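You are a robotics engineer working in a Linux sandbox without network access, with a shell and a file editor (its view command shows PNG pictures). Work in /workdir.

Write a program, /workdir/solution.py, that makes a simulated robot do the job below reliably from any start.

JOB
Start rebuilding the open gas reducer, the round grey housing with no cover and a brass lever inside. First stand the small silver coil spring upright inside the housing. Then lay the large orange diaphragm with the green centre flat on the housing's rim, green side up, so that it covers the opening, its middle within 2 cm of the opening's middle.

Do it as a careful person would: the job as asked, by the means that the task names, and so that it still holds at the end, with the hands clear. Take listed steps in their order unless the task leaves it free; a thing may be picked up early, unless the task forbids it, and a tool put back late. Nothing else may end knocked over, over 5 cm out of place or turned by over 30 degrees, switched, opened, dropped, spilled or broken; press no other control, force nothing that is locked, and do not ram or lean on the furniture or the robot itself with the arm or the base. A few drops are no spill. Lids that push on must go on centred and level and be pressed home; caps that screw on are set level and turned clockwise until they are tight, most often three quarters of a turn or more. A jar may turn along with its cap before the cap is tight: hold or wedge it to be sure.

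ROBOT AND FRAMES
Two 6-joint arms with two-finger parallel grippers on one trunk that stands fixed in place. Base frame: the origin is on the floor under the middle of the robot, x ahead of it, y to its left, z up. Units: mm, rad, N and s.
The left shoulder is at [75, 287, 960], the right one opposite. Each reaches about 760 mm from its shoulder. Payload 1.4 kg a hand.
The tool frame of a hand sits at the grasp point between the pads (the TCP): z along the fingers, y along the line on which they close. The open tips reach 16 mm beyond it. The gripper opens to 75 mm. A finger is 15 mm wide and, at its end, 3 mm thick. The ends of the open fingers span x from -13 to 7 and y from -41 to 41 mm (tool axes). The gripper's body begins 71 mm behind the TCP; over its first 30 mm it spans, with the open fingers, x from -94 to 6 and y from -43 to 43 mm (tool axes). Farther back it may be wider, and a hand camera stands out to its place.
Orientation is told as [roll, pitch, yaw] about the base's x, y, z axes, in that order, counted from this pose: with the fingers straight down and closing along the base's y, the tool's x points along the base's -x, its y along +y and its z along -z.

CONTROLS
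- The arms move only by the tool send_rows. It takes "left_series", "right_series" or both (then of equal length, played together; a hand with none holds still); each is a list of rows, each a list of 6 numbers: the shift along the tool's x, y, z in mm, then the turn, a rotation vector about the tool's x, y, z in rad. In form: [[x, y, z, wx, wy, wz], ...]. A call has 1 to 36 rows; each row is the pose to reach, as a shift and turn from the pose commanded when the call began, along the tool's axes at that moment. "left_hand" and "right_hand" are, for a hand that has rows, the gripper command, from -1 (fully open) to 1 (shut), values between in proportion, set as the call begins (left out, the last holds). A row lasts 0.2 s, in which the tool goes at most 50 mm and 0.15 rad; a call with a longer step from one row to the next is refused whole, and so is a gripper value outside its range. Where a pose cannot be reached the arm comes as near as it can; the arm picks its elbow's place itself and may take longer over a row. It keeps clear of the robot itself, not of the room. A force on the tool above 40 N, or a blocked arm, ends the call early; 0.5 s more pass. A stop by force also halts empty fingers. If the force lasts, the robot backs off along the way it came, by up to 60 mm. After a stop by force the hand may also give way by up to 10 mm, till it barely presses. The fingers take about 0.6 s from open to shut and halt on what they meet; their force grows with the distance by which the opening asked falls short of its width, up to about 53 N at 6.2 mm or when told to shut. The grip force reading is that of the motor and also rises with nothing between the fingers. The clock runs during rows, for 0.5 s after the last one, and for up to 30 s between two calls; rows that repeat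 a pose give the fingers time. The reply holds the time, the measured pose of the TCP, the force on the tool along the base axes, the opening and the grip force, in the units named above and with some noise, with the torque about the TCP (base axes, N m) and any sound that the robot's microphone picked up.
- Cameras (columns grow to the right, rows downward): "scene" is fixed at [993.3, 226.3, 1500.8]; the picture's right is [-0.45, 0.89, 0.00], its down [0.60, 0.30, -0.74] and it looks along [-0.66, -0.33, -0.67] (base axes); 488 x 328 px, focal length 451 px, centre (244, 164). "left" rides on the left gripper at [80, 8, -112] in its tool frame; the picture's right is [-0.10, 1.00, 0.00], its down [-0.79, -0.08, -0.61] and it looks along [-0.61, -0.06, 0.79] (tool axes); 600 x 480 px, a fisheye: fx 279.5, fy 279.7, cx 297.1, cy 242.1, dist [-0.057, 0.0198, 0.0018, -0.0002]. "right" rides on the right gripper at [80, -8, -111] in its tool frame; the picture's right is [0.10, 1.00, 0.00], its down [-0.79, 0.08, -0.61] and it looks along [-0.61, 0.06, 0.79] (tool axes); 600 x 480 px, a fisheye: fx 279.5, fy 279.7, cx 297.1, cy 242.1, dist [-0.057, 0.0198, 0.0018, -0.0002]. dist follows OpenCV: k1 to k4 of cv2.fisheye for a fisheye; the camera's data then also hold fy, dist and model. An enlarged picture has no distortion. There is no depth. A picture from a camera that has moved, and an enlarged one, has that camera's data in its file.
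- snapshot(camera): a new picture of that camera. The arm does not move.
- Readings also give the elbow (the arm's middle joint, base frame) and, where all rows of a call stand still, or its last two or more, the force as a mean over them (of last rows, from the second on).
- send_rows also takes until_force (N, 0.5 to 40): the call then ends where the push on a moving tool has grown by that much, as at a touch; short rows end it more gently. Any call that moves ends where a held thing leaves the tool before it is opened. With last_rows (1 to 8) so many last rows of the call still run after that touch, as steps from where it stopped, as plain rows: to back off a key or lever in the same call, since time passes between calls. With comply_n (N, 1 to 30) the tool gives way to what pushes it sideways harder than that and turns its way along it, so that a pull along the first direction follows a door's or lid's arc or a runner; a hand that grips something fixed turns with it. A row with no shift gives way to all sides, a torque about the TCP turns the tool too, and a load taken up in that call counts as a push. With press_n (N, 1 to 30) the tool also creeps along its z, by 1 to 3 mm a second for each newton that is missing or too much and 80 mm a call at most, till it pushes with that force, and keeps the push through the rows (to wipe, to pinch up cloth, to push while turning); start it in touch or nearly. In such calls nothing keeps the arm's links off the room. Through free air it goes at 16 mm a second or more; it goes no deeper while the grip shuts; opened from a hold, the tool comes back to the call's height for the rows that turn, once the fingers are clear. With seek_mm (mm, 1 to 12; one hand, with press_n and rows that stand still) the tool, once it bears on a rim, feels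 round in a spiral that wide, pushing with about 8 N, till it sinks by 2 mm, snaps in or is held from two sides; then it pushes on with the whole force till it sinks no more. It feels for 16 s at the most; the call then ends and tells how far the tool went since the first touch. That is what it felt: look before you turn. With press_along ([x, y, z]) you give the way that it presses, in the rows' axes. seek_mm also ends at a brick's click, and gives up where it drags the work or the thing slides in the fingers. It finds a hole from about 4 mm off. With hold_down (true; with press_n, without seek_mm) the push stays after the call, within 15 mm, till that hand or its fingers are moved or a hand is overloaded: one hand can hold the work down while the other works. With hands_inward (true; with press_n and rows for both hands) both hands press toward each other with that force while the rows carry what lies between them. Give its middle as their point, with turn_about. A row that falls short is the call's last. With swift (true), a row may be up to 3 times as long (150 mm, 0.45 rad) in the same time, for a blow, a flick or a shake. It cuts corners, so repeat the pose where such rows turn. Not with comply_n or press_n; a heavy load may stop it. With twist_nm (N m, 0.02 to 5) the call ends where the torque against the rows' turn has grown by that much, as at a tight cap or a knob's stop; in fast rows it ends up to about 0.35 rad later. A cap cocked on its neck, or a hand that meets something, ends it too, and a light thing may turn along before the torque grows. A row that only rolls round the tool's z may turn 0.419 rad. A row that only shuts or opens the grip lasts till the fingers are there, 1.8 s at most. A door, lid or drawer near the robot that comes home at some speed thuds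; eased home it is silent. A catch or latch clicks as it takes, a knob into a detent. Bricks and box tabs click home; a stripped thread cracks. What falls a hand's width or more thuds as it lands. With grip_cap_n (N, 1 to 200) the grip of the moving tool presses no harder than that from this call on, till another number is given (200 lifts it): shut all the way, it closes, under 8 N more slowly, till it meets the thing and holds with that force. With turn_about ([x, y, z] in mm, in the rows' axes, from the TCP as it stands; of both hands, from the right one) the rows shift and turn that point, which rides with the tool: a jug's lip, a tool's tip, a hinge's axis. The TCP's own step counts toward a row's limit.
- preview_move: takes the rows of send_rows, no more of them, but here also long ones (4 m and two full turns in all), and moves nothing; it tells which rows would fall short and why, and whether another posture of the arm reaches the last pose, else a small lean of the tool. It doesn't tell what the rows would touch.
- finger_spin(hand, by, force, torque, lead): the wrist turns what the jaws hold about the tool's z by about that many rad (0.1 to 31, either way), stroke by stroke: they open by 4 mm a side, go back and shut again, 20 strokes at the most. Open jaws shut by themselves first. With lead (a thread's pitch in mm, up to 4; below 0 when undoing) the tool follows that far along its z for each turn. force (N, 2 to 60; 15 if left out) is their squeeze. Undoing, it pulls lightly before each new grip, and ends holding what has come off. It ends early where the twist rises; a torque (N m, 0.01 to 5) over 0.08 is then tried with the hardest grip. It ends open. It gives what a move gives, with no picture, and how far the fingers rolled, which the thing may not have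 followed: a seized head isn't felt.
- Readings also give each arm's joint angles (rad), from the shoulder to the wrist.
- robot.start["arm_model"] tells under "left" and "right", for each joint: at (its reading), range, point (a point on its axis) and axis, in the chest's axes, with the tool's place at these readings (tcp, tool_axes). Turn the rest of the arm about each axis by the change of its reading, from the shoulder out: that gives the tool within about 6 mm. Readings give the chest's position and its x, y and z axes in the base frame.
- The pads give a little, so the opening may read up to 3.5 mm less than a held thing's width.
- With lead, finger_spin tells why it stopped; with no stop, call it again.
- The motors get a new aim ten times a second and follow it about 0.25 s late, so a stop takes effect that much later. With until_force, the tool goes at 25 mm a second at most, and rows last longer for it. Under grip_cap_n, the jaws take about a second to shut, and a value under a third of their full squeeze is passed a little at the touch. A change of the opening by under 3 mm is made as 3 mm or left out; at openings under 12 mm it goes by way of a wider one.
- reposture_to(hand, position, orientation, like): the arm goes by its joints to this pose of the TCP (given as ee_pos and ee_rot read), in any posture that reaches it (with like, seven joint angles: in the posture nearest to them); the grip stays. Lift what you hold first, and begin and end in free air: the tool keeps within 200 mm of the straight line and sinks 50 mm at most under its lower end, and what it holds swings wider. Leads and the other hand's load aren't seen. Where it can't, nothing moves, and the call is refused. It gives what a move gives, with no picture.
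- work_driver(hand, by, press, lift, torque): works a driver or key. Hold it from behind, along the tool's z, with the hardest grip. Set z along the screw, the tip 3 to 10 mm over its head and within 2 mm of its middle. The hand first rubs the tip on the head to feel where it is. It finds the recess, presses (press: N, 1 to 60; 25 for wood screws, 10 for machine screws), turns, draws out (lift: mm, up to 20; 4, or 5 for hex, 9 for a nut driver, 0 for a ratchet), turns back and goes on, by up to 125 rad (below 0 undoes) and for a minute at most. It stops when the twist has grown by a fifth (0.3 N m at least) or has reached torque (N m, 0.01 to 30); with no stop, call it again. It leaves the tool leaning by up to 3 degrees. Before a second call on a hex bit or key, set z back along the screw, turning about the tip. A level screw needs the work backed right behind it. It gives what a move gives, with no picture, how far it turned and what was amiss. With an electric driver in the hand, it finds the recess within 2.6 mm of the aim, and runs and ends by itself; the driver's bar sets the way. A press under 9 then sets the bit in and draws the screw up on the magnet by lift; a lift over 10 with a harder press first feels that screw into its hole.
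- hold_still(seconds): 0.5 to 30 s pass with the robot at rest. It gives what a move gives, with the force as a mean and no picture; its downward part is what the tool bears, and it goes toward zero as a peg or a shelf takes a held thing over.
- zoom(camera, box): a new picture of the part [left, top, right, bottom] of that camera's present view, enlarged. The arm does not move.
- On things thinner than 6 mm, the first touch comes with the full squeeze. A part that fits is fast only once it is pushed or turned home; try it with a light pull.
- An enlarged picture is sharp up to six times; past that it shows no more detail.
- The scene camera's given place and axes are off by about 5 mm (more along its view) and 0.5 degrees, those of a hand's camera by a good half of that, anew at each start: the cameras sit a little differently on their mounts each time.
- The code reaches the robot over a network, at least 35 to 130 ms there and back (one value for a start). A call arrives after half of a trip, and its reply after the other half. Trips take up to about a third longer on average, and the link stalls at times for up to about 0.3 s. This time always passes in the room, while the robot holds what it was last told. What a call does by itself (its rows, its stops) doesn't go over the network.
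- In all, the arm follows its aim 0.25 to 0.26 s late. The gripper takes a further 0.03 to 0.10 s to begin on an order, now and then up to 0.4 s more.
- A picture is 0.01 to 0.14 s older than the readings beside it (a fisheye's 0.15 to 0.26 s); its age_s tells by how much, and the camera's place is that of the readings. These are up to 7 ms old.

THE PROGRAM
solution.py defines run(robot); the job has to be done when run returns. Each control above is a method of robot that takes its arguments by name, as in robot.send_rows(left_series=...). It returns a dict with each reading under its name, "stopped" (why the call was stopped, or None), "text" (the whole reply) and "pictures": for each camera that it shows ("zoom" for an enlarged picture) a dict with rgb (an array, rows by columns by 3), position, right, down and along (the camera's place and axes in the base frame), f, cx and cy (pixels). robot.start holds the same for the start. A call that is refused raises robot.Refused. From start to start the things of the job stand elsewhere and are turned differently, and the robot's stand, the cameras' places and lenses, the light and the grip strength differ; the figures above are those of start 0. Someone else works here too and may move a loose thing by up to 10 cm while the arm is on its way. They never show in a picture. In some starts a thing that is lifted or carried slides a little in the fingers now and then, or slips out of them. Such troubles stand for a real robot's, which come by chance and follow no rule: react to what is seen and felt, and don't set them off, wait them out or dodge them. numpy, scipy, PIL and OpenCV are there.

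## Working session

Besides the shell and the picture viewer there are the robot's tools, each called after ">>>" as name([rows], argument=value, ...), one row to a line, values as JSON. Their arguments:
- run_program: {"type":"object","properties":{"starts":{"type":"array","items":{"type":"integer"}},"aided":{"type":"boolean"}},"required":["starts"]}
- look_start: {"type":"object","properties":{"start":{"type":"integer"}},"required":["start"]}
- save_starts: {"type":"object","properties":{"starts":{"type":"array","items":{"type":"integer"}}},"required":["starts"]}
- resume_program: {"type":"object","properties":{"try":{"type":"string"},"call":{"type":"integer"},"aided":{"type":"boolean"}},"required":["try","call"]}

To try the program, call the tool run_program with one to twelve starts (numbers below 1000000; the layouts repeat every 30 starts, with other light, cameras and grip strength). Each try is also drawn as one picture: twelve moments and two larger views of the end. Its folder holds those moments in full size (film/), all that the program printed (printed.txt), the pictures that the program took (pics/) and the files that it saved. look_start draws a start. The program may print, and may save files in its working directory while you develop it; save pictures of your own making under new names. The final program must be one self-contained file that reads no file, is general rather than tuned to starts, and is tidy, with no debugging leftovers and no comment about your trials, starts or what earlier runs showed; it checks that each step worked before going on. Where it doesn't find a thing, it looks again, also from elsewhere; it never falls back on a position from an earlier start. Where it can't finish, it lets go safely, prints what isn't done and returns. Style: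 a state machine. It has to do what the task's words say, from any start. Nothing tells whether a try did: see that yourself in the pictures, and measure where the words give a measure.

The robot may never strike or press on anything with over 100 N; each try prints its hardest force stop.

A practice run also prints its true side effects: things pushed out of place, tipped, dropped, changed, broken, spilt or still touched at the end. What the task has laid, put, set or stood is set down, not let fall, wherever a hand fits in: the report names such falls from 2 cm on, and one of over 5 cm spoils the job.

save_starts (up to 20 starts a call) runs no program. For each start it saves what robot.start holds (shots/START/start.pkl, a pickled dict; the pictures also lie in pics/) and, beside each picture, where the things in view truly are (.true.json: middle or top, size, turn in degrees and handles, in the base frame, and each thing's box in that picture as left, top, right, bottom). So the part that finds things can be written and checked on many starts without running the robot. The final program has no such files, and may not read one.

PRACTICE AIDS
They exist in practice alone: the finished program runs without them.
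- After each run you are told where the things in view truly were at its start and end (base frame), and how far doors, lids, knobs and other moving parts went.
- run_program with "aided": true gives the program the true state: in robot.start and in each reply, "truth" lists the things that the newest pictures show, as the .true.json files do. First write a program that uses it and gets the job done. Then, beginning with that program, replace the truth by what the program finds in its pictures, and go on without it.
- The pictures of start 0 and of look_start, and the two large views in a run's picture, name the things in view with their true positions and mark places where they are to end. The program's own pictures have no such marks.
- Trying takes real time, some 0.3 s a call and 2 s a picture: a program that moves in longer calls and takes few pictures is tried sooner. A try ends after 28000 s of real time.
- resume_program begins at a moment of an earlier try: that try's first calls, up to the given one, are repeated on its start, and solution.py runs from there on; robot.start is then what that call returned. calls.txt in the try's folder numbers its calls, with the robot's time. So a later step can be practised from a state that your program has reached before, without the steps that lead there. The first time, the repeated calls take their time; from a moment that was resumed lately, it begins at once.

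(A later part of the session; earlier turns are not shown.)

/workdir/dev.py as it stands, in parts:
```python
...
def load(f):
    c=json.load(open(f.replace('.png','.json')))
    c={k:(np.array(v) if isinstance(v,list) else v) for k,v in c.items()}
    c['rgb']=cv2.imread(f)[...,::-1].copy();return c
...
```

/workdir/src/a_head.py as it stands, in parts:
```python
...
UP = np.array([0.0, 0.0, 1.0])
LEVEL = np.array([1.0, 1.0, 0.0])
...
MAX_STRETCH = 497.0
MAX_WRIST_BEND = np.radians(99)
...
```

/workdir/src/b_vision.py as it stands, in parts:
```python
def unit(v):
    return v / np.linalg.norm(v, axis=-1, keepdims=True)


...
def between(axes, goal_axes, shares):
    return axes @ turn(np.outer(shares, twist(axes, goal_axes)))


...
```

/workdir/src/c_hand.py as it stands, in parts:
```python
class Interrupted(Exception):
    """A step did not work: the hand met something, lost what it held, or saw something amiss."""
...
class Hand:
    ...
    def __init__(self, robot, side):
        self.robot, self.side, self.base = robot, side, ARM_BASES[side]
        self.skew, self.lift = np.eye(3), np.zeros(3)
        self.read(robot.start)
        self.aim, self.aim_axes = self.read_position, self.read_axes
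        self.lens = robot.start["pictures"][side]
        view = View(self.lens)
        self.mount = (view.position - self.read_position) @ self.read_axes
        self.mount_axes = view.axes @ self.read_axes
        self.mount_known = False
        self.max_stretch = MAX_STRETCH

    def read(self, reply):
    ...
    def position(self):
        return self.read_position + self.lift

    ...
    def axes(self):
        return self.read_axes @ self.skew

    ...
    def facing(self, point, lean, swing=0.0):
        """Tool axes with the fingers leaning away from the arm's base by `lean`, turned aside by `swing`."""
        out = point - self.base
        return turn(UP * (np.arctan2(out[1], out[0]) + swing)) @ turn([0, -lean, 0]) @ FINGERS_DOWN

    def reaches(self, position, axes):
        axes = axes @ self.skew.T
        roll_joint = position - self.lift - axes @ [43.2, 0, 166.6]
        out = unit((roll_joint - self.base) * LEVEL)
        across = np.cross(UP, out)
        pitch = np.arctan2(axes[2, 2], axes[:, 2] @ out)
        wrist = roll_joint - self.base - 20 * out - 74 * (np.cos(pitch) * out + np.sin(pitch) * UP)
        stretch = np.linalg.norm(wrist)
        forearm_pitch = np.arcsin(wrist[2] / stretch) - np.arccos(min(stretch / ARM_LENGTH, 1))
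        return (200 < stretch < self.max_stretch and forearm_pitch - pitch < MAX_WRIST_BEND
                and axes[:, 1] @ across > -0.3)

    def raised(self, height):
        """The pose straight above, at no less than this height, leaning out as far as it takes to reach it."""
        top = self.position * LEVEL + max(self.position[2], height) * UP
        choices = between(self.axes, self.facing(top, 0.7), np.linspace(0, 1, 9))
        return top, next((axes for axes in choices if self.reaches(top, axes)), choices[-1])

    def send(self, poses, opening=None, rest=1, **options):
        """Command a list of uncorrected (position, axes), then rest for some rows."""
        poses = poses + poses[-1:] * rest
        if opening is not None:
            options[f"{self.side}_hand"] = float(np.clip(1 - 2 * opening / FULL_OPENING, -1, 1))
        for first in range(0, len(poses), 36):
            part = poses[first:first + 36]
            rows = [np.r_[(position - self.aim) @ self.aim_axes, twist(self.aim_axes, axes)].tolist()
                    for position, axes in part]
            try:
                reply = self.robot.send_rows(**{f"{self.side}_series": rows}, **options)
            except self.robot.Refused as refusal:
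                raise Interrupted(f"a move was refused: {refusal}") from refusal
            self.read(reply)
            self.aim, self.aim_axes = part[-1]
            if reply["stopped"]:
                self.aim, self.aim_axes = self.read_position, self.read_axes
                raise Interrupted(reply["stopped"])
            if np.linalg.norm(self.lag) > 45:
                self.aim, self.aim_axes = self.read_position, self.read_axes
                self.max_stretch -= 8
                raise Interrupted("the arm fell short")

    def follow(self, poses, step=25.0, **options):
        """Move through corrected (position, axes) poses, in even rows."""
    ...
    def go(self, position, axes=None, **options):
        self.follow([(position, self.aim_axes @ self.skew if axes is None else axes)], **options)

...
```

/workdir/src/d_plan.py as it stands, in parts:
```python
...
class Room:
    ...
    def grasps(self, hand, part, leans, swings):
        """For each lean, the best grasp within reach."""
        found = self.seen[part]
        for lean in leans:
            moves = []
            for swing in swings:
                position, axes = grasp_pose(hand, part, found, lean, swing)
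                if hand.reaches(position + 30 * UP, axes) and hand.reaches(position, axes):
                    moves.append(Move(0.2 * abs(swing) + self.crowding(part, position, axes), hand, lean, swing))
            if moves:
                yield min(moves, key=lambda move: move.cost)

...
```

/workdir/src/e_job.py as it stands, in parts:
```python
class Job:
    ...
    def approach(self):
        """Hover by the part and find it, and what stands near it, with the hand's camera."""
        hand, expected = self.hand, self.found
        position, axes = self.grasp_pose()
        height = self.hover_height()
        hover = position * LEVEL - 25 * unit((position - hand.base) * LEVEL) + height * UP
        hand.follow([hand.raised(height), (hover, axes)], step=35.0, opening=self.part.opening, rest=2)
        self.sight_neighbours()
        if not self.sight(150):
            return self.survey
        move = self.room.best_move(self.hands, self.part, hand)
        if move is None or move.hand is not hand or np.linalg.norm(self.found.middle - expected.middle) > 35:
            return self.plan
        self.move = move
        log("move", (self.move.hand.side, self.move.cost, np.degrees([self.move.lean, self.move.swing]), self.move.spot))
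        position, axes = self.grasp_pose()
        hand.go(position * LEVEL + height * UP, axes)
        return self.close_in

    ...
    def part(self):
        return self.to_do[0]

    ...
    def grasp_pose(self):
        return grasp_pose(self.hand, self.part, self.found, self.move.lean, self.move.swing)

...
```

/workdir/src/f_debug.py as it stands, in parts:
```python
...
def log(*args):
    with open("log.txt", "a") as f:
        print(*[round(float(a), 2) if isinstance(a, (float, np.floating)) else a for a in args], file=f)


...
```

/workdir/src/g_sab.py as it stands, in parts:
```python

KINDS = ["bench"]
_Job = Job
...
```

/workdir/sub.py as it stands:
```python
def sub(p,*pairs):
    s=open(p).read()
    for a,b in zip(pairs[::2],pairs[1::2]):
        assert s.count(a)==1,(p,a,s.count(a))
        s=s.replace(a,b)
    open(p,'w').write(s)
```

```bash
cd /workdir && cat v.sh w.sh build.sh; ls runs | tail -20; grep -n "" runs/023_start6/log.txt | sed -n 130,230p | cut -c1-220
```

```text
#!/bin/sh
# v.sh run [from-pattern] : log without moves
sed 's/array//g; s/np.float64//g; s/  */ /g' runs/$1/log.txt | grep -v '^ \.' | cut -c1-${2:-150}
#!/bin/sh
sed 's/array//g; s/np.float64//g; s/  */ /g' runs/$1/log.txt | grep -E "spring <|^sight|TROUBLE|gripped|plan \(|move \(|^touch|^down|IN PL|reach|^seated" | sed -E 's/([0-9]\.[0-9]{2})[0-9]+/\1/g; s/left hand out of reach, approached as far as the arm can//; s/right hand out of reach, approached as far as the arm can//' | cut -c1-${2:-170}
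cd /workdir; cat src/*.py > solution.py; python3 -m py_compile solution.py
016_start39
016_start40
016_start41
016_start42
016_start43
016_start44
016_start45
017_start1
018_start4
019_start36
020_start36
021_start11
021_start15
021_start6
022_start11
022_start15
022_start6
023_start11
023_start15
023_start6
130:STATE carry spring right
131:   .92 t139.6 r 35 [464.2, -39.3, 848.0] w 16.0 f [-3.0, -0.3, 1.9] 
132:STATE set_down spring right
133:   .93 t140.8 r 3 [461.3, -40.4, 836.6] w 16.0 f [-0.1, 0.4, 0.7] 
134:   .94 t142.0 r 3 [462.7, -39.8, 826.2] w 16.0 f [6.1, 2.2, 0.3] 
135:   .95 t143.0 r 2 [463.3, -40.6, 824.1] w 16.0 f [0.7, 0.6, 1.3] 
136:   .96 t144.0 r 2 [463.0, -40.5, 822.2] w 16.0 f [4.3, 1.8, 2.2] 
137:   .97 t145.0 r 2 [462.2, -39.9, 821.8] w 16.0 f [5.4, 0.7, 3.4] 
138:   .98 t146.0 r 2 [462.3, -39.9, 821.5] w 16.0 f [1.5, 0.4, 3.5] 
139:touch [-0.02  0.77  1.66]
140:   .99 t147.0 r 2 [461.6, -39.7, 822.2] w 16.0 f [-1.5, -0.1, 0.0] 
141:STATE let_go spring right
142:   .100 t149.0 r 6 [462.0, -40.9, 820.8] w 27.7 f [0.1, -1.5, 0.5] 
143:   .101 t151.4 r 9 [460.5, -41.1, 861.8] w 27.7 f [-1.0, -1.0, -1.9] 
144:sight 20 <[458.64 -34.42 810.99] ax[-0.01  0.01  1.  ] q0.94>
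145:   -> [458.01 -34.02 808.5 ] moved [-0.16  0.25  0.  ] lift -6.46 [0.33 0.83 0.18]
146:STATE plan spring right
147:plan ('left', np.float64(0.3839724354387525), array([22.,  0.]), None)
148:   .103 t155.8 r 15 [460.2, -43.2, 909.1] w 27.7 f [-1.0, 0.4, -1.1] 
149:   .104 t158.6 r 11 [303.2, -329.4, 1017.7] w 74.9 f [2.8, 0.5, 1.2] 
150:STATE approach spring left
151:   .105 t162.2 l 15 [434.5, -14.5, 878.6] w 32.3 f [-4.6, 4.4, -1.2] 
152:sight 150 <[421.59 -93.34 810.05] ax[-0.05  0.03  1.  ] q0.88>
153:   -> [418.72 -91.85 808.5 ] moved [-39.29 -57.83   0.  ] lift -13.27 [ 2.79  1.3  -1.71]
154:STATE plan spring left
155:plan ('left', np.float64(0.3839724354387525), array([22.,  0.]), None)
156:STATE approach spring left
157:   .108 t166.0 l 5 [397.7, -67.1, 877.3] w 32.3 f [-2.2, 1.5, -0.8] 
158:sight 150 <[415.91 -98.75 808.05] ax[ 0.01 -0.02  1.  ] q0.90>
159:   -> [416.38 -99.71 808.5 ] moved [-2.34 -7.86  0.  ] lift -13.53 [ 3.06  0.24 -1.85]
160:move ('left', np.float64(0.4363323129985824), array([ 22., -15.]), None)
161:   .111 t168.6 l 5 [414.2, -94.0, 880.8] w 32.3 f [-4.7, 5.9, -1.1] 
162:STATE close_in spring left
163:   .112 t169.6 l 2 [415.2, -95.8, 873.6] w 32.3 f [-1.9, 3.4, 0.7] 
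164:sight 20 <[ 416.35 -102.31  806.  ] ax[0.   0.02 1.  ] q0.96>
165:   -> [ 416.61 -101.23  808.5 ] moved [ 0.23 -1.52  0.  ] lift -10.93 [ 2.38  1.14 -1.52]
166:   .114 t171.3 l 4 [413.7, -98.3, 850.3] w 32.3 f [2.0, -2.5, 2.4] 
167:sight 20 <[ 417.33 -100.35  808.7 ] ax[ 0. -0.  1.] q0.95>
168:   -> [ 417.46 -100.36  808.5 ] moved [0.85 0.87 0.  ] lift -11.14 [ 2.18  1.01 -1.44]
169:STATE grasp spring left
170:   .116 t172.9 l 3 [415.5, -99.6, 846.4] w 32.3 f [0.3, 0.6, 1.2] 
171:   .117 t174.1 l 3 [415.2, -98.4, 835.5] w 32.3 f [0.0, -0.5, 0.9] 
172:   .118 t175.1 l 2 [415.3, -96.9, 831.7] w 32.3 f [-0.6, -0.1, 1.5] 
173:down [-0.33 -0.18 -0.25]
174:sight 10 <[418.33 -99.38 808.05] ax[ 0.01 -0.01  1.  ] q0.84>
175:   -> [418.05 -98.78 808.5 ] moved [0.58 1.58 0.  ] lift -11.14 [ 2.18  1.01 -1.44]
176:gripped [ 2.04  0.   12.26] [-0.4   0.02 -0.92]
177:   .120 t179.0 l 6 [415.4, -96.3, 827.9] w 16.3 f [-1.3, -0.6, 1.2] 
178:   .121 t180.6 l 5 [415.1, -97.2, 827.2] w 16.3 f [1.7, -1.4, 5.9] 
179:STATE carry spring left
180:   .123 t188.3 l 33 [534.6, 145.6, 872.9] w 16.3 f [-4.5, -4.0, -3.9] 
181:TROUBLE the arm fell short
182:STATE recover spring left
183:   .124 t189.9 l 5 [535.7, 178.7, 881.9] w 16.3 f [0.5, 0.0, -1.4] 
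184:STATE carry spring left
185:   .125 t196.1 l 27 [470.2, 3.8, 836.2] w 16.3 f [-3.4, 3.5, -0.3] 
186:STATE set_down spring left
187:   .126 t197.1 l 2 [468.0, -0.0, 835.9] w 16.3 f [-1.8, 1.2, 1.2] 
188:   .127 t198.1 l 2 [468.7, -0.2, 835.7] w 16.3 f [0.6, 0.3, 1.7] 
189:   .128 t199.1 l 2 [468.2, -0.0, 832.1] w 16.3 f [-0.2, 0.7, 0.9] 
190:   .129 t200.2 l 2 [466.5, -2.1, 829.7] w 16.3 f [1.2, 0.5, 1.5] 
191:   .130 t201.2 l 2 [463.4, -5.6, 826.5] w 16.3 f [-0.7, 1.2, 2.1] 
192:   .131 t202.2 l 2 [463.0, -6.5, 826.6] w 16.3 f [1.3, 0.7, 4.2] 
193:   .132 t203.2 l 2 [463.0, -6.7, 826.5] w 16.3 f [2.0, -1.0, 5.4] 
194:   .133 t204.2 l 2 [463.1, -7.0, 826.3] w 16.3 f [4.4, -3.2, 6.8] 
195:   .134 t205.2 l 2 [463.4, -7.4, 825.9] w 16.3 f [5.0, -4.8, 7.1] 
196:   .135 t206.2 l 2 [463.6, -7.7, 825.6] w 16.3 f [2.8, -1.9, 8.9] 
197:   .136 t207.2 l 2 [463.7, -8.0, 825.6] w 16.3 f [2.8, -1.0, 8.6] 
198:   .137 t208.2 l 2 [463.9, -8.3, 825.4] w 16.3 f [1.6, 0.1, 9.7] 
199:touch [ 7.99 25.55 -6.46]
200:   .138 t209.2 l 2 [464.2, -8.4, 825.8] w 16.3 f [-1.1, 2.1, 6.0] 
201:STATE let_go spring left
202:   .139 t211.7 l 6 [464.5, -7.3, 827.1] w 28.1 f [-2.8, 1.3, -1.3] 
203:   .140 t214.6 l 11 [472.7, 24.3, 851.1] w 28.1 f [0.0, -0.3, -2.2] 
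204:sight 20 None
205:sight 150 <[474.15   0.04 806.02] ax[-0.02  0.    1.  ] q0.85>
206:   -> [472.2    1.98 808.5 ] moved [14.03 36.25  0.  ] lift -11.14 [ 2.18  1.01 -1.44]
207:STATE plan spring left
208:plan ('left', np.float64(0.33161255787892263), array([19.,  0.]), None)
209:STATE approach spring left
210:   .143 t218.4 l 5 [462.5, 47.0, 891.7] w 32.3 f [4.2, -3.4, 1.4] 
211:sight 150 <[473.04  -0.91 805.87] ax[-0.01 -0.    1.  ] q0.88>
212:   -> [472.35  -1.   808.5 ] moved [ 0.16 -2.99  0.  ] lift -8.48 [ 2.52  1.41 -1.49]
213:move ('left', np.float64(0.33161255787892263), array([19.,  0.]), None)
214:   .146 t221.4 l 3 [481.4, 32.7, 894.6] w 32.3 f [-5.9, 5.3, -1.8] 
215:STATE close_in spring left
216:   .147 t223.3 l 6 [469.5, 2.3, 867.3] w 32.3 f [-3.1, 3.9, 0.4] 
217:sight 20 <[472.32  -2.65 808.64] ax[ 0.   -0.01  1.  ] q0.96>
218:   -> [472.54  -2.96 808.5 ] moved [ 0.18 -1.96  0.  ] lift -8.66 [ 2.66  1.01 -1.58]
219:   .149 t224.8 l 3 [470.2, 0.5, 848.2] w 32.3 f [-3.8, 2.7, 0.3] 
220:sight 20 <[472.02  -3.01 808.73] ax[-0.  0.  1.] q0.94>
221:   -> [472.02  -2.88 808.5 ] moved [-0.52  0.08  0.  ] lift -8.88 [ 2.47  1.14 -1.51]
222:STATE grasp spring left
223:   .151 t226.3 l 3 [470.0, -0.6, 841.1] w 32.3 f [0.4, 0.2, 1.6] 
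224:   .152 t227.3 l 2 [470.4, -0.6, 832.3] w 32.3 f [0.8, -0.7, 2.3] 
225:   .153 t228.4 l 2 [468.4, 0.3, 828.4] w 32.3 f [0.1, -0.2, 1.0] 
226:down [-0.58  0.95 -1.28]
227:sight 10 <[474.84  -4.4  804.88] ax[-0.   0.1  1. ] q0.84>
228:   -> [471.27  -2.06 808.5 ] moved [-0.74  0.82  0.  ] lift -8.88 [ 2.47  1.14 -1.51]
229:gripped [-0.57  0.   11.55] [-0.21  0.16 -0.96]
230:   .155 t232.2 l 6 [467.2, 1.2, 824.7] w 16.3 f [-3.2, 2.6, -0.7] 
```

```bash
cd /workdir && ls runs/023_start6 && sed -n 1,12p runs/023_start6/calls.txt | cut -c1-300; sed -n 1,60p runs/023_start6/log.txt | cut -c1-200; cat runs/023_start6/printed.txt
```

```text
calls.txt
film
film.png
log.txt
pics
printed.txt
solution.py
1 0.8 s send_rows
2 2.6 s send_rows
3 2.7 s zoom
4 3.8 s send_rows
5 6.2 s send_rows
6 6.3 s zoom
7 6.7 s snapshot
8 9.5 s zoom
9 10.6 s zoom
10 15.4 s send_rows
11 15.5 s snapshot
12 15.6 s snapshot
STATE survey spring left
   .1 t0.8 l 1 [284.6, 171.5, 1011.2] w 74.9 f [-0.2, 0.2, 0.7] 
   .2 t2.6 l 6 [302.2, 330.6, 1008.6] w 74.9 f [2.6, 0.2, 1.9] 
left mount [ 3.67 -2.62 -1.34] 0.53
   .4 t3.8 r 1 [262.0, -79.2, 1011.1] w 74.9 f [-0.3, 0.0, -0.1] 
   .5 t6.2 r 9 [297.6, -329.4, 1010.8] w 74.9 f [-3.0, 0.4, -2.4] 
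right mount [ 4.86 -0.24  2.71] 0.51
scan rim <[509.21 182.48 847.92] ax[-0.01 -0.01  1.  ] q0.61> cover None
scan dia <[ 483.01 -190.25  787.17] ax[-0.02 -0.01  1.  ] q0.49> <[ 496.57 -189.27  803.  ] ax[-0.02 -0.01  1.  ] q0.49>
scan spring <[448.51  16.24 808.86] ax[ 0.06 -0.02  1.  ] q0.88>
STATE plan spring left
plan ('left', np.float64(0.17453292519943295), array([10.,  0.]), None)
STATE approach spring left
   .10 t15.4 l 13 [424.9, 29.9, 899.9] w 31.5 f [-5.3, 4.8, -1.5] 
sight 150 <[446.93   6.45 813.61] ax[-0.04 -0.03  1.  ] q0.91>
   -> [443.47   3.63 808.5 ] moved [ -4.7 -12.7   0. ] lift -5.11 [ 2.82  0.77 -0.52]
move ('left', np.float64(0.17453292519943295), array([10.,  0.]), None)
   .13 t17.4 l 3 [441.6, 3.5, 908.6] w 31.5 f [-6.3, 6.0, -1.5] 
STATE close_in spring left
   .14 t19.3 l 22 [440.5, 6.6, 902.1] w 31.5 f [4.8, -4.1, 1.2]  left hand out of reach, approached as far as the arm can: row 6 (row 6: joint 4 at its end (1 is at the shoulder); short by 2.0 mm and 
   .15 t20.3 l 5 [444.6, 2.8, 898.7] w 31.5 f [-3.7, 5.1, 0.1]  left hand out of reach, approached as far as the arm can: row 2 (row 2: joint 4 at its end (1 is at the shoulder); short by 9.0 mm and 0
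   .16 t21.3 l 5 [447.8, -1.4, 890.9] w 31.5 f [-2.7, 2.8, 1.4]  left hand out of reach, approached as far as the arm can: row 2 (row 2: joint 4 at its end (1 is at the shoulder); short by 8.0 mm and 
TROUBLE the arm fell short
STATE recover spring left
   .17 t23.3 l 6 [447.9, -1.1, 891.0] w 43.7 f [-1.2, 1.1, -0.1] 
   .18 t24.3 l 9 [447.0, 0.1, 889.7] w 43.7 f [1.4, 0.2, -1.2]  left hand out of reach, approached as far as the arm can: row 2 (row 2: joint 4 at its end (1 is at the shoulder); short by 8.0 mm and 0
TROUBLE the arm fell short
STATE recover spring left
   .19 t26.3 l 6 [445.5, 1.4, 887.3] w 55.5 f [2.2, -1.1, -1.4] 
   .20 t27.3 l 8 [443.3, 3.4, 892.8] w 55.5 f [-0.5, 0.4, -1.6]  left hand out of reach, approached as far as the arm can: row 2 (row 2: joint 4 at its end (1 is at the shoulder); short by 7.0 mm and 
STATE survey spring left
   .21 t29.2 l 6 [440.0, 3.9, 873.8] w 55.5 f [8.2, -7.6, 0.9] 
   .22 t32.2 l 12 [300.3, 333.0, 976.7] w 74.5 f [0.0, -0.3, -0.7] 
scan rim <[509.35 182.3  848.18] ax[-0.01 -0.01  1.  ] q0.60> cover None
scan dia <[ 482.58 -190.24  786.64] ax[-0.02 -0.01  1.  ] q0.49> <[ 496.59 -189.23  803.  ] ax[-0.02 -0.01  1.  ] q0.49>
scan spring <[448.88  16.26 809.28] ax[ 0.06 -0.03  1.  ] q0.89>
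STATE plan spring left
plan ('left', np.float64(0.22689280275926285), array([13.,  0.]), None)
STATE approach spring left
   .26 t39.2 l 14 [424.7, 34.6, 870.8] w 31.5 f [-5.0, 4.5, -0.9] 
sight 150 <[443.25   4.2  809.86] ax[-0.01 -0.01  1.  ] q0.93>
   -> [442.66   3.5  808.5 ] moved [ -5.48 -12.96   0.  ] lift -6.66 [ 3.72  0.84 -0.74]
move ('left', np.float64(0.22689280275926285), array([13.,  0.]), None)
   .29 t41.2 l 3 [438.1, 7.1, 874.0] w 31.5 f [-0.4, 2.2, 0.8] 
STATE close_in spring left
   .30 t46.2 l 22 [438.9, 4.1, 833.9] w 31.5 f [7.2, -9.0, -0.3] 
   .31 t47.8 l 5 [441.5, 3.3, 862.2] w 31.5 f [-2.5, 4.3, -2.6] 
sight 20 <[444.3    2.96 815.89] ax[-0.   -0.06  1.  ] q0.98>
   -> [444.1    0.56 808.5 ] moved [ 1.44 -2.94  0.  ] lift -14.13 [ 1.95 -2.04 -1.57]
   .33 t49.4 l 3 [445.4, -1.4, 866.3] w 31.5 f [-3.9, 6.1, -0.1] 
   .34 t50.6 l 3 [445.4, -2.2, 858.5] w 31.5 f [0.3, 0.7, 1.5] 
sight 20 <[442.98  -0.08 807.43] ax[-0.  0.  1.] q0.99>
   -> [442.95   0.04 808.5 ] moved [-1.15 -0.53  0.  ] lift -13.07 [ 2.08 -1.91 -1.5 ]
STATE grasp spring left
   .36 t52.4 l 3 [442.6, -0.2, 845.9] w 31.5 f [-0.1, -0.9, 1.6] 
   .37 t53.4 l 2 [443.3, -1.4, 838.4] w 31.5 f [-1.9, 1.8, 1.9] 
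   .38 t54.5 l 2 [442.8, -1.8, 835.6] w 31.5 f [0.6, -0.2, 2.1] 
   .39 t55.5 l 2 [440.9, 0.3, 830.8] w 31.5 f [1.0, -0.6, 0.7] 
down [-1.43  1.06 -2.39]
sight 10 <[443.1   -0.48 808.81] ax[-0.01  0.03  1.  ] q0.97>
Trouble in close_in: the arm fell short
Trouble in recover: the arm fell short
Trouble in carry: PRACTICE DROP
Trouble in carry: the arm fell short
Done: the spring stands in the housing and the diaphragm lies on its rim.
```

```bash
cd /workdir && grep -h "out of reach" runs/*/log.txt | cut -c1-520 | sort -u | head -30; echo; grep -l "out of reach" runs/*/log.txt; grep -hE "^   \." runs/*/log.txt | sed -E 's/.*f \[[^]]*\] *//' | sed -E 's/[0-9.]+/N/g' | sort | uniq -c | sort -rn | head -20 | cut -c1-300
```

```text
   .14 t19.3 l 22 [440.5, 6.6, 902.1] w 31.5 f [4.8, -4.1, 1.2]  left hand out of reach, approached as far as the arm can: row 6 (row 6: joint 4 at its end (1 is at the shoulder); short by 2.0 mm and 0.087 rad)
   .15 t20.3 l 5 [444.6, 2.8, 898.7] w 31.5 f [-3.7, 5.1, 0.1]  left hand out of reach, approached as far as the arm can: row 2 (row 2: joint 4 at its end (1 is at the shoulder); short by 9.0 mm and 0.0 rad)
   .16 t21.3 l 5 [447.8, -1.4, 890.9] w 31.5 f [-2.7, 2.8, 1.4]  left hand out of reach, approached as far as the arm can: row 2 (row 2: joint 4 at its end (1 is at the shoulder); short by 8.0 mm and 0.0 rad)
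   .18 t24.3 l 9 [447.0, 0.1, 889.7] w 43.7 f [1.4, 0.2, -1.2]  left hand out of reach, approached as far as the arm can: row 2 (row 2: joint 4 at its end (1 is at the shoulder); short by 8.0 mm and 0.0 rad)
   .186 t201.3 r 23 [417.1, -224.1, 899.4] w 32.1 f [-5.4, -2.9, -0.5]  right hand out of reach, approached as far as the arm can: row 4 (row 4: joint 4 at its end (1 is at the shoulder); short by 3.0 mm and 0.07 rad)
   .20 t27.3 l 8 [443.3, 3.4, 892.8] w 55.5 f [-0.5, 0.4, -1.6]  left hand out of reach, approached as far as the arm can: row 2 (row 2: joint 4 at its end (1 is at the shoulder); short by 7.0 mm and 0.0 rad)
   .28 t35.3 l 16 [435.5, -83.3, 838.9] w 16.3 f [-1.7, 2.2, 0.8]  left hand out of reach, approached as far as the arm can: row 8 (row 8: the arm can't take that pose from this posture; short by 3.0 mm and 0.087 rad)
   .30 t36.8 l 13 [346.9, 9.5, 837.1] w 16.1 f [-7.3, 7.5, -0.6]  left hand out of reach, approached as far as the arm can: row 9 (row 9: joint 4 at its end (1 is at the shoulder); short by 1.0 mm and 0.052 rad)
   .31 t38.9 l 16 [442.1, 15.5, 838.7] w 16.3 f [-5.2, 1.6, 0.5]  left hand out of reach, approached as far as the arm can: row 9 (row 9: joint 4 at its end (1 is at the shoulder); short by 3.0 mm and 0.087 rad)
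   .32 t39.6 l 16 [383.3, 53.8, 837.0] w 16.3 f [-7.3, 3.7, 0.2]  left hand out of reach, approached as far as the arm can: row 9 (row 9: joint 4 at its end (1 is at the shoulder); short by 4.0 mm and 0.122 rad)
   .34 t44.8 l 9 [342.3, 14.0, 839.3] w 16.1 f [5.5, -4.8, -1.0]  left hand out of reach, approached as far as the arm can: row 3 (row 3: joint 4 at its end (1 is at the shoulder); short by 8.0 mm and 0.0 rad)
   .34 t45.0 l 14 [317.2, -19.5, 838.3] w 16.2 f [-0.7, 2.9, 0.2]  left hand out of reach, approached as far as the arm can: row 10 (row 10: joint 4 at its end (1 is at the shoulder); short by 3.0 mm and 0.087 rad)
   .35 t47.3 l 9 [424.6, -0.4, 868.1] w 16.0 f [1.0, 0.3, -2.2]  left hand out of reach, approached as far as the arm can: row 7 (row 7: joint 4 at its end (1 is at the shoulder); short by 8.0 mm and 0.0 rad)
   .36 t48.4 l 8 [341.4, 14.8, 845.4] w 28.1 f [-1.8, 3.2, -1.9]  left hand out of reach, approached as far as the arm can: row 2 (row 2: joint 4 at its end (1 is at the shoulder); short by 9.0 mm and 0.0 rad)
   .37 t49.2 l 2 [339.5, 16.8, 854.2] w 28.1 f [-7.6, 7.0, -3.0]  left hand out of reach, approached as far as the arm can: row 1 (row 1: joint 4 at its end (1 is at the shoulder); short by 8.0 mm and 0.0 rad)
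   .38 t52.5 l 9 [312.1, -13.0, 847.1] w 16.1 f [2.1, -3.1, -1.6]  left hand out of reach, approached as far as the arm can: row 4 (row 4: joint 4 at its end (1 is at the shoulder); short by 7.0 mm and 0.0 rad)
   .39 t52.6 l 8 [339.2, 17.2, 859.9] w 40.0 f [5.1, -4.4, -0.7]  left hand out of reach, approached as far as the arm can: row 2 (row 2: joint 4 at its end (1 is at the shoulder); short by 9.0 mm and 0.0 rad)
   .45 t57.4 l 15 [413.5, -67.1, 835.4] w 16.3 f [-4.2, 5.6, 0.4]  left hand out of reach, approached as far as the arm can: row 10 (row 10: the arm can't take that pose from this posture; short by 3.0 mm and 0.087 rad)
   .478 t624.6 l 11 [512.0, 204.9, 915.8] w 16.1 f [2.7, -0.8, -0.3]  left hand out of reach, approached as far as the arm can: row 7 (row 7: joint 4 at its end (1 is at the shoulder); short by 6.0 mm and 0.0 rad)
   .49 t65.5 l 9 [421.8, -55.2, 872.4] w 16.1 f [-0.9, -1.0, -0.7]  left hand out of reach, approached as far as the arm can: row 7 (row 7: joint 4 at its end (1 is at the shoulder); short by 8.0 mm and 0.0 rad)
   .75 t103.7 l 8 [477.9, 31.4, 913.5] w 56.1 f [9.2, -6.5, 1.4]  left hand out of reach, approached as far as the arm can: row 2 (row 2: joint 4 at its end (1 is at the shoulder); short by 7.0 mm and 0.0 rad)
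   .90 t118.7 l 32 [514.0, 76.1, 921.3] w 4.2 f [-0.6, -0.3, -0.1]  left hand out of reach, approached as far as the arm can: row 16 (row 16: the arm can't take that pose from this posture; short by 8.0 mm and 0.017 rad)
   .93 t126.4 l 9 [468.7, 36.4, 927.9] w 75.0 f [-1.5, 2.7, -0.6]  left hand out of reach, approached as far as the arm can: row 7 (row 7: joint 4 at its end (1 is at the shoulder); short by 6.0 mm and 0.0 rad)
   .97 t130.3 l 8 [466.8, 37.7, 942.5] w 75.0 f [-2.8, 2.6, -2.3]  left hand out of reach, approached as far as the arm can: row 3 (row 3: joint 4 at its end (1 is at the shoulder); short by 7.0 mm and 0.0 rad)

runs/011_start0/log.txt
runs/011_start2/log.txt
runs/021_start11/log.txt
runs/021_start15/log.txt
runs/021_start6/log.txt
runs/022_start11/log.txt
runs/022_start15/log.txt
runs/022_start6/log.txt
runs/023_start6/log.txt
   3055 
     20 left hand out of reach, approached as far as the arm can: row N (row N: joint N at its end (N is at the shoulder); short by N mm and N rad)
     10 stopped in row N (left hand): the held thing left the tool; the commanded pose is now the measured one stopped in row N (left hand): the held thing left the tool; the commanded pose is now the measured one
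      3 left hand out of reach, approached as far as the arm can: row N (row N: the arm can't take that pose from this posture; short by N mm and N rad)
      3 heard: thud, thud
      2    N l N [N N N] lag [N -N N] w N
      2    N l N [N N N] lag [ N -N  N] w N
      2    N l N [N N N] lag [ N -N  N ] w N
      2    N l N [N -N N] lag [N N N] w N
      2    N l N [N  -N N] lag [N N N] w N
      2    N l N [ N -N  N] lag [-N -N  N] w N
      2    N l N [ N -N  N ] lag [-N -N  N] w N
      1 right hand out of reach, approached as far as the arm can: row N (row N: joint N at its end (N is at the shoulder); short by N mm and N rad)
      1    N r N [ N -N N] lag [-N -N  N] w N
      1    N l N [N N N] lag [N N N] w N
      1    N l N [N N N] lag [N -N  N ] w N
      1    N l N [N N N] lag [-N -N -N] w N
      1    N l N [N N N] lag [-N  -N -N] w N
      1    N l N [N N N] lag [-N   N -N] w N
      1    N l N [N N N] lag [ N -N N] w N
```

```bash
cd /workdir && cat > tmp.py <<'EOF'
from sub import sub
sub("src/c_hand.py",
'''            self.aim, self.aim_axes = part[-1]
            if reply["stopped"]:
                self.aim, self.aim_axes = self.read_position, self.read_axes
                raise Interrupted(reply["stopped"])
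            if np.linalg.norm(self.lag) > 45:
                self.aim, self.aim_axes = self.read_position, self.read_axes
                self.max_stretch -= 8
                raise Interrupted("the arm fell short")
''',
'''            self.aim, self.aim_axes = part[-1]
            fell_short = "out of reach" in reply["text"]
            if fell_short:
                self.range_share -= 0.015
            if fell_short or reply["stopped"]:
                self.aim, self.aim_axes = self.read_position, self.read_axes
                raise Interrupted(reply["stopped"] or "the arm fell short")
            log("      lag", self.lag)
''',
'''        self.max_stretch = MAX_STRETCH
''', '''        self.range_share = 1.0      # Of the arm's stretch and the wrist's bend; less once a move has fallen short.
''',
'''        return (200 < stretch < self.max_stretch and forearm_pitch - pitch < MAX_WRIST_BEND
                and axes[:, 1] @ across > -0.3)

    def raised(self, height):
        """The pose straight above, at no less than this height, leaning out as far as it takes to reach it."""
        top = self.position * LEVEL + max(self.position[2], height) * UP
        choices = between(self.axes, self.facing(top, 0.7), np.linspace(0, 1, 9))
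        return top, next((axes for axes in choices if self.reaches(top, axes)), choices[-1])
''',
'''        used = max(stretch / MAX_STRETCH, (forearm_pitch - pitch) / MAX_WRIST_BEND)
        return stretch > 200 and used < self.range_share and axes[:, 1] @ across > -0.3

    def above(self, position, axes, height):
        """The pose over this one, at no less than a height, leaning out as far as it takes to reach it."""
        top = position * LEVEL + max(position[2], height) * UP
        choices = between(axes, self.facing(top, 0.7), np.linspace(0, 1, 13))
        return top, next((choice for choice in choices if self.reaches(top, choice)), choices[-1])

    def raised(self, height):
        return self.above(self.position, self.axes, height)
''')
sub("src/e_job.py",
'''        hover = position * LEVEL - 25 * unit((position - hand.base) * LEVEL) + height * UP
        hand.follow([hand.raised(height), (hover, axes)], step=35.0, opening=self.part.opening, rest=2)
''',
'''        hover = hand.above(position - 25 * unit((position - hand.base) * LEVEL), axes, height)
        hand.follow([hand.raised(height), hover], step=35.0, opening=self.part.opening, rest=2)
''',
'''        position, axes = self.grasp_pose()
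        hand.go(position * LEVEL + height * UP, axes)
        return self.close_in
''',
'''        hand.go(*hand.above(*self.grasp_pose(), height))
        return self.close_in
''')
sub("src/d_plan.py",
'''                if hand.reaches(position + 30 * UP, axes) and hand.reaches(position, axes):''',
'''                if hand.reaches(position + 30 * UP, axes) and hand.reaches(position, axes):''')
sub("src/g_sab.py",
'''                position, axes = self.grasp_pose()
                self.hand.go(position * LEVEL + self.hand.position[2] * UP, axes)
''', '''                self.hand.go(*self.hand.above(*self.grasp_pose(), self.hand.position[2]))
''', 'KINDS = ["bench"]', 'KINDS = ["bench", "inside", "plain", "disc"]')
EOF
python3 tmp.py; grep -n "MAX_STRETCH\|max_stretch" src/*.py; sh build.sh
```

```text
src/a_head.py:53:MAX_STRETCH = 497.0
src/c_hand.py:72:        used = max(stretch / MAX_STRETCH, (forearm_pitch - pitch) / MAX_WRIST_BEND)
```

```bash
cd /workdir && python3 -c "
import pickle, numpy as np
s=pickle.load(open('shots/0/start.pkl','rb'))
for j in s['arm_model']['left']['joints'] if 'joints' in s['arm_model']['left'] else s['arm_model']['left']: print(j)
print(s['text'][:300])
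"
```

```text
at
range
point
axis
slides
tcp
tool_axes
time: 0.0
left_ee_pos: [258.0, 91.1, 1011.3]
left_ee_rot: [0.002, -0.005, -0.002]
left_force: [-0.5, -0.7, 0.5]
left_wrist_torque: [-0.04, -0.01, -0.01]
left_width: 75.0
left_gripper_force: 0.1
left_joint angles: [0.714, 0.185, 0.0, 1.497, 1.456, 1.576, 0.712]
left_elbow: [112.0, 254.9, 1219.0]
righ
```

>>> run_program(starts=[6,11,15,0,1,2,3,4], aided=true)

```text
start 6: the program ran to its end; ended at 809 s after 1073 calls; force stops 0; side effects: idle spring was let fall 3 cm into its place; picture: runs/024_start6/film.png
truly, at the start (base frame, mm): idle spring middle [444.0, 12.0, 808.0], turned 24.0 degrees; reducer two top [512.0, 176.0, 830.0], turned 83.0 degrees; orange diaphragm middle [495.0, -195.0, 808.0], turned -36.0 degrees; open reducer rim top [512.0, 176.0, 854.0], turned 118.0 degrees; reducer valve lever middle [511.0, 164.0, 840.0], turned to -0.0 degrees (shut 0.0, open 14.0); flat gas reducer middle [508.0, 193.0, 827.0], turned 83.0 degrees
truly, at the end (base frame, mm): idle spring middle [485.0, 187.0, 838.0], turned 47.0 degrees; reducer two top [512.0, 176.0, 830.0], turned 83.0 degrees; orange diaphragm middle [495.0, -195.0, 808.0], turned -36.0 degrees; open reducer rim top [512.0, 176.0, 854.0], turned 118.0 degrees; reducer valve lever middle [511.0, 164.0, 840.0], turned to -0.0 degrees (shut 0.0, open 14.0); flat gas reducer middle [508.0, 193.0, 827.0], turned 83.0 degrees; teal solenoid coil middle [695.0, -352.0, 825.0], turned -125.0 degrees; hex key middle [675.0, -481.0, 807.0], turned -88.0 degrees
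truly, parts that move: reducer valve lever turns from 0 (shut) to 14 (open) degrees: -0 at the start, -0 to -0 on the way, -0 at the end
Trouble in line_up: PRACTICE DROP
No way is left to move the spring.
Not done: the spring is not in its place.
Not done: the diaphragm is not in its place.

start 11: the program ran to its end; ended at 175 s after 129 calls; force stops 0; side effects: none; picture: runs/024_start11/film.png
truly, at the start (base frame, mm): idle spring middle [445.0, -78.0, 808.0], turned -149.0 degrees; reducer two top [467.0, 111.0, 830.0], turned -63.0 degrees; orange diaphragm middle [496.0, -275.0, 808.0], turned 25.0 degrees; open reducer rim top [467.0, 111.0, 854.0], turned -28.0 degrees; reducer valve lever middle [462.0, 121.0, 840.0], turned to -0.0 degrees (shut 0.0, open 14.0); flat gas reducer middle [480.0, 100.0, 827.0], turned -63.0 degrees
truly, at the end (base frame, mm): idle spring middle [501.0, 109.0, 838.0], turned -105.0 degrees; reducer two top [467.0, 111.0, 830.0], turned -63.0 degrees; orange diaphragm middle [463.0, 112.0, 863.0], turned 72.0 degrees; open reducer rim top [467.0, 111.0, 854.0], turned -28.0 degrees; reducer valve lever middle [462.0, 122.0, 840.0], turned to -0.0 degrees (shut 0.0, open 14.0); flat gas reducer middle [480.0, 100.0, 827.0], turned -63.0 degrees; thread tape spool middle [695.0, -290.0, 813.0], turned -80.0 degrees
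truly, parts that move: reducer valve lever turns from 0 (shut) to 14 (open) degrees: -0 at the start, -0 to -0 on the way, -0 at the end
Trouble in carry: PRACTICE DROP
Done: the spring stands in the housing and the diaphragm lies on its rim.

start 15: the program ran to its end; ended at 278 s after 190 calls; force stops 1, the hardest at 40 N; side effects: none; picture: runs/024_start15/film.png
truly, at the start (base frame, mm): idle spring middle [402.0, -114.0, 808.0], turned -88.0 degrees; reducer two top [492.0, 134.0, 830.0], turned -117.0 degrees; orange diaphragm middle [476.0, -246.0, 808.0], turned -126.0 degrees; open reducer rim top [492.0, 134.0, 854.0], turned -82.0 degrees; reducer valve lever middle [497.0, 145.0, 840.0], turned to -0.0 degrees (shut 0.0, open 14.0); flat gas reducer middle [491.0, 117.0, 827.0], turned -117.0 degrees
truly, at the end (base frame, mm): reducer two top [492.0, 134.0, 830.0], turned -117.0 degrees; orange diaphragm middle [490.0, 132.0, 863.0], turned -84.0 degrees; open reducer rim top [492.0, 134.0, 854.0], turned -82.0 degrees; flat gas reducer middle [491.0, 117.0, 827.0], turned -117.0 degrees; teal solenoid coil middle [695.0, -352.0, 825.0], turned -125.0 degrees; hex key middle [675.0, -481.0, 807.0], turned -88.0 degrees
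truly, parts that move: reducer valve lever turns from 0 (shut) to 14 (open) degrees: -0 at the start, -0 to -0 on the way, -0 at the end
Trouble in carry: stopped in row 1 (left hand): the force on the tool passed its limit at 40 N (the readings are from after the stop); the commanded pose is now the measured one
Done: the spring stands in the housing and the diaphragm lies on its rim.

start 0: the program ran to its end; ended at 342 s after 254 calls; force stops 0; side effects: idle spring tipped; picture: runs/024_start0/film.png
truly, at the start (base frame, mm): idle spring middle [479.0, -53.0, 808.0], turned -96.0 degrees; reducer two top [494.0, 130.0, 830.0], turned 89.0 degrees; orange diaphragm middle [523.0, -190.0, 808.0], turned -47.0 degrees; open reducer rim top [494.0, 130.0, 854.0], turned 124.0 degrees; reducer valve lever middle [494.0, 118.0, 840.0], turned to -0.0 degrees (shut 0.0, open 14.0); flat gas reducer middle [488.0, 146.0, 827.0], turned 89.0 degrees
truly, at the end (base frame, mm): idle spring middle [483.0, 168.0, 839.0], turned 59.0 degrees; reducer two top [494.0, 130.0, 830.0], turned 89.0 degrees; orange diaphragm middle [523.0, -190.0, 808.0], turned -47.0 degrees; open reducer rim top [494.0, 130.0, 854.0], turned 124.0 degrees; reducer valve lever middle [494.0, 118.0, 840.0], turned to -0.0 degrees (shut 0.0, open 14.0); flat gas reducer middle [488.0, 146.0, 827.0], turned 89.0 degrees; teal solenoid coil middle [695.0, -352.0, 825.0], turned -125.0 degrees; hex key middle [675.0, -481.0, 807.0], turned -88.0 degrees
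truly, parts that move: reducer valve lever turns from 0 (shut) to 14 (open) degrees: -0 at the start, -0 to -0 on the way, -0 at the end
Trouble in carry: PRACTICE DROP
No way is left to move the spring.
Not done: the spring is not in its place.
Not done: the diaphragm is not in its place.

start 1: the program ran to its end; ended at 166 s after 123 calls; force stops 0; side effects: none; picture: runs/024_start1/film.png
truly, at the start (base frame, mm): idle spring middle [428.0, -165.0, 808.0], turned -172.0 degrees; reducer two top [467.0, 130.0, 830.0], turned -101.0 degrees; orange diaphragm middle [532.0, -175.0, 808.0], turned -92.0 degrees; open reducer rim top [467.0, 130.0, 854.0], turned -66.0 degrees; reducer valve lever middle [469.0, 142.0, 840.0], turned to -0.0 degrees (shut 0.0, open 14.0); flat gas reducer middle [470.0, 113.0, 827.0], turned -101.0 degrees
truly, at the end (base frame, mm): reducer two top [467.0, 130.0, 830.0], turned -101.0 degrees; orange diaphragm middle [465.0, 123.0, 863.0], turned 6.0 degrees; open reducer rim top [467.0, 130.0, 854.0], turned -66.0 degrees; flat gas reducer middle [470.0, 113.0, 827.0], turned -101.0 degrees; teal solenoid coil middle [695.0, -352.0, 825.0], turned -125.0 degrees
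truly, parts that move: reducer valve lever turns from 0 (shut) to 14 (open) degrees: -0 at the start, -0 to -0 on the way, -0 at the end
Trouble in line_up: PRACTICE DROP
Done: the spring stands in the housing and the diaphragm lies on its rim.

start 2: the program ran to its end; ended at 268 s after 211 calls; force stops 0; side effects: none; picture: runs/024_start2/film.png
truly, at the start (base frame, mm): idle spring middle [429.0, -171.0, 808.0], turned -8.0 degrees; reducer two top [506.0, 214.0, 830.0], turned -11.0 degrees; orange diaphragm middle [522.0, -61.0, 808.0], turned 77.0 degrees; open reducer rim top [506.0, 214.0, 854.0], turned 24.0 degrees; reducer valve lever middle [494.0, 216.0, 840.0], turned to -0.0 degrees (shut 0.0, open 14.0); flat gas reducer middle [523.0, 217.0, 827.0], turned -11.0 degrees; hex key middle [675.0, -481.0, 807.0], turned -88.0 degrees
truly, at the end (base frame, mm): reducer two top [506.0, 214.0, 830.0], turned -11.0 degrees; orange diaphragm middle [508.0, 215.0, 863.0], turned 97.0 degrees; open reducer rim top [506.0, 214.0, 854.0], turned 24.0 degrees; flat gas reducer middle [523.0, 217.0, 827.0], turned -11.0 degrees; teal solenoid coil middle [695.0, -352.0, 825.0], turned -125.0 degrees; hex key middle [675.0, -481.0, 807.0], turned -88.0 degrees
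truly, parts that move: reducer valve lever turns from 0 (shut) to 14 (open) degrees: -0 at the start, -0 to -0 on the way, -0 at the end; probe rod slides from -85 (shut) to 0 (open) mm: -0 at the start, -0 to -0 on the way, -0 at the end
Trouble in carry: PRACTICE DROP
Trouble in carry: stopped in row 8 (left hand): the held thing left the tool; the commanded pose is now the measured one
Done: the spring stands in the housing and the diaphragm lies on its rim.

start 3: the program ran to its end; ended at 211 s after 156 calls; force stops 0; side effects: none; picture: runs/024_start3/film.png
truly, at the start (base frame, mm): idle spring middle [418.0, -123.0, 808.0], turned 40.0 degrees; reducer two top [452.0, 242.0, 830.0], turned -94.0 degrees; orange diaphragm middle [529.0, -139.0, 808.0], turned 97.0 degrees; open reducer rim top [452.0, 242.0, 854.0], turned -59.0 degrees; reducer valve lever middle [453.0, 254.0, 840.0], turned to -0.0 degrees (shut 0.0, open 14.0); flat gas reducer middle [457.0, 225.0, 827.0], turned -94.0 degrees; hex key middle [675.0, -431.0, 807.0], turned -88.0 degrees
truly, at the end (base frame, mm): reducer two top [452.0, 242.0, 830.0], turned -94.0 degrees; orange diaphragm middle [454.0, 247.0, 863.0], turned 147.0 degrees; open reducer rim top [452.0, 242.0, 854.0], turned -59.0 degrees; flat gas reducer middle [457.0, 225.0, 827.0], turned -94.0 degrees; hex key middle [675.0, -431.0, 807.0], turned -88.0 degrees; teal solenoid coil middle [695.0, -302.0, 825.0], turned -125.0 degrees
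truly, parts that move: reducer valve lever turns from 0 (shut) to 14 (open) degrees: -0 at the start, -0 to -0 on the way, -0 at the end
Trouble in carry: PRACTICE DROP
Done: the spring stands in the housing and the diaphragm lies on its rim.

start 4: the program ran to its end; ended at 162 s after 124 calls; force stops 0; side effects: none; picture: runs/024_start4/film.png
truly, at the start (base frame, mm): idle spring middle [432.0, -103.0, 808.0], turned 142.0 degrees; reducer two top [531.0, 70.0, 830.0], turned 87.0 degrees; orange diaphragm middle [530.0, -110.0, 808.0], turned -90.0 degrees; open reducer rim top [531.0, 70.0, 854.0], turned 122.0 degrees; reducer valve lever middle [530.0, 58.0, 840.0], turned to -0.0 degrees (shut 0.0, open 14.0); flat gas reducer middle [525.0, 86.0, 827.0], turned 87.0 degrees
truly, at the end (base frame, mm): idle spring middle [563.0, 83.0, 838.0], turned -174.0 degrees; reducer two top [531.0, 70.0, 830.0], turned 87.0 degrees; orange diaphragm middle [527.0, 73.0, 863.0], turned -65.0 degrees; open reducer rim top [531.0, 70.0, 854.0], turned 122.0 degrees; flat gas reducer middle [525.0, 86.0, 827.0], turned 87.0 degrees; reducer valve lever middle [531.0, 58.0, 840.0], turned to -0.0 degrees (shut 0.0, open 14.0); teal solenoid coil middle [695.0, -352.0, 825.0], turned -125.0 degrees; hex key middle [675.0, -481.0, 807.0], turned -88.0 degrees
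truly, parts that move: reducer valve lever turns from 0 (shut) to 14 (open) degrees: -0 at the start, -0 to -0 on the way, -0 at the end
Trouble in carry: the arm fell short
Trouble in recover: the arm fell short
Done: the spring stands in the housing and the diaphragm lies on its rim.
```

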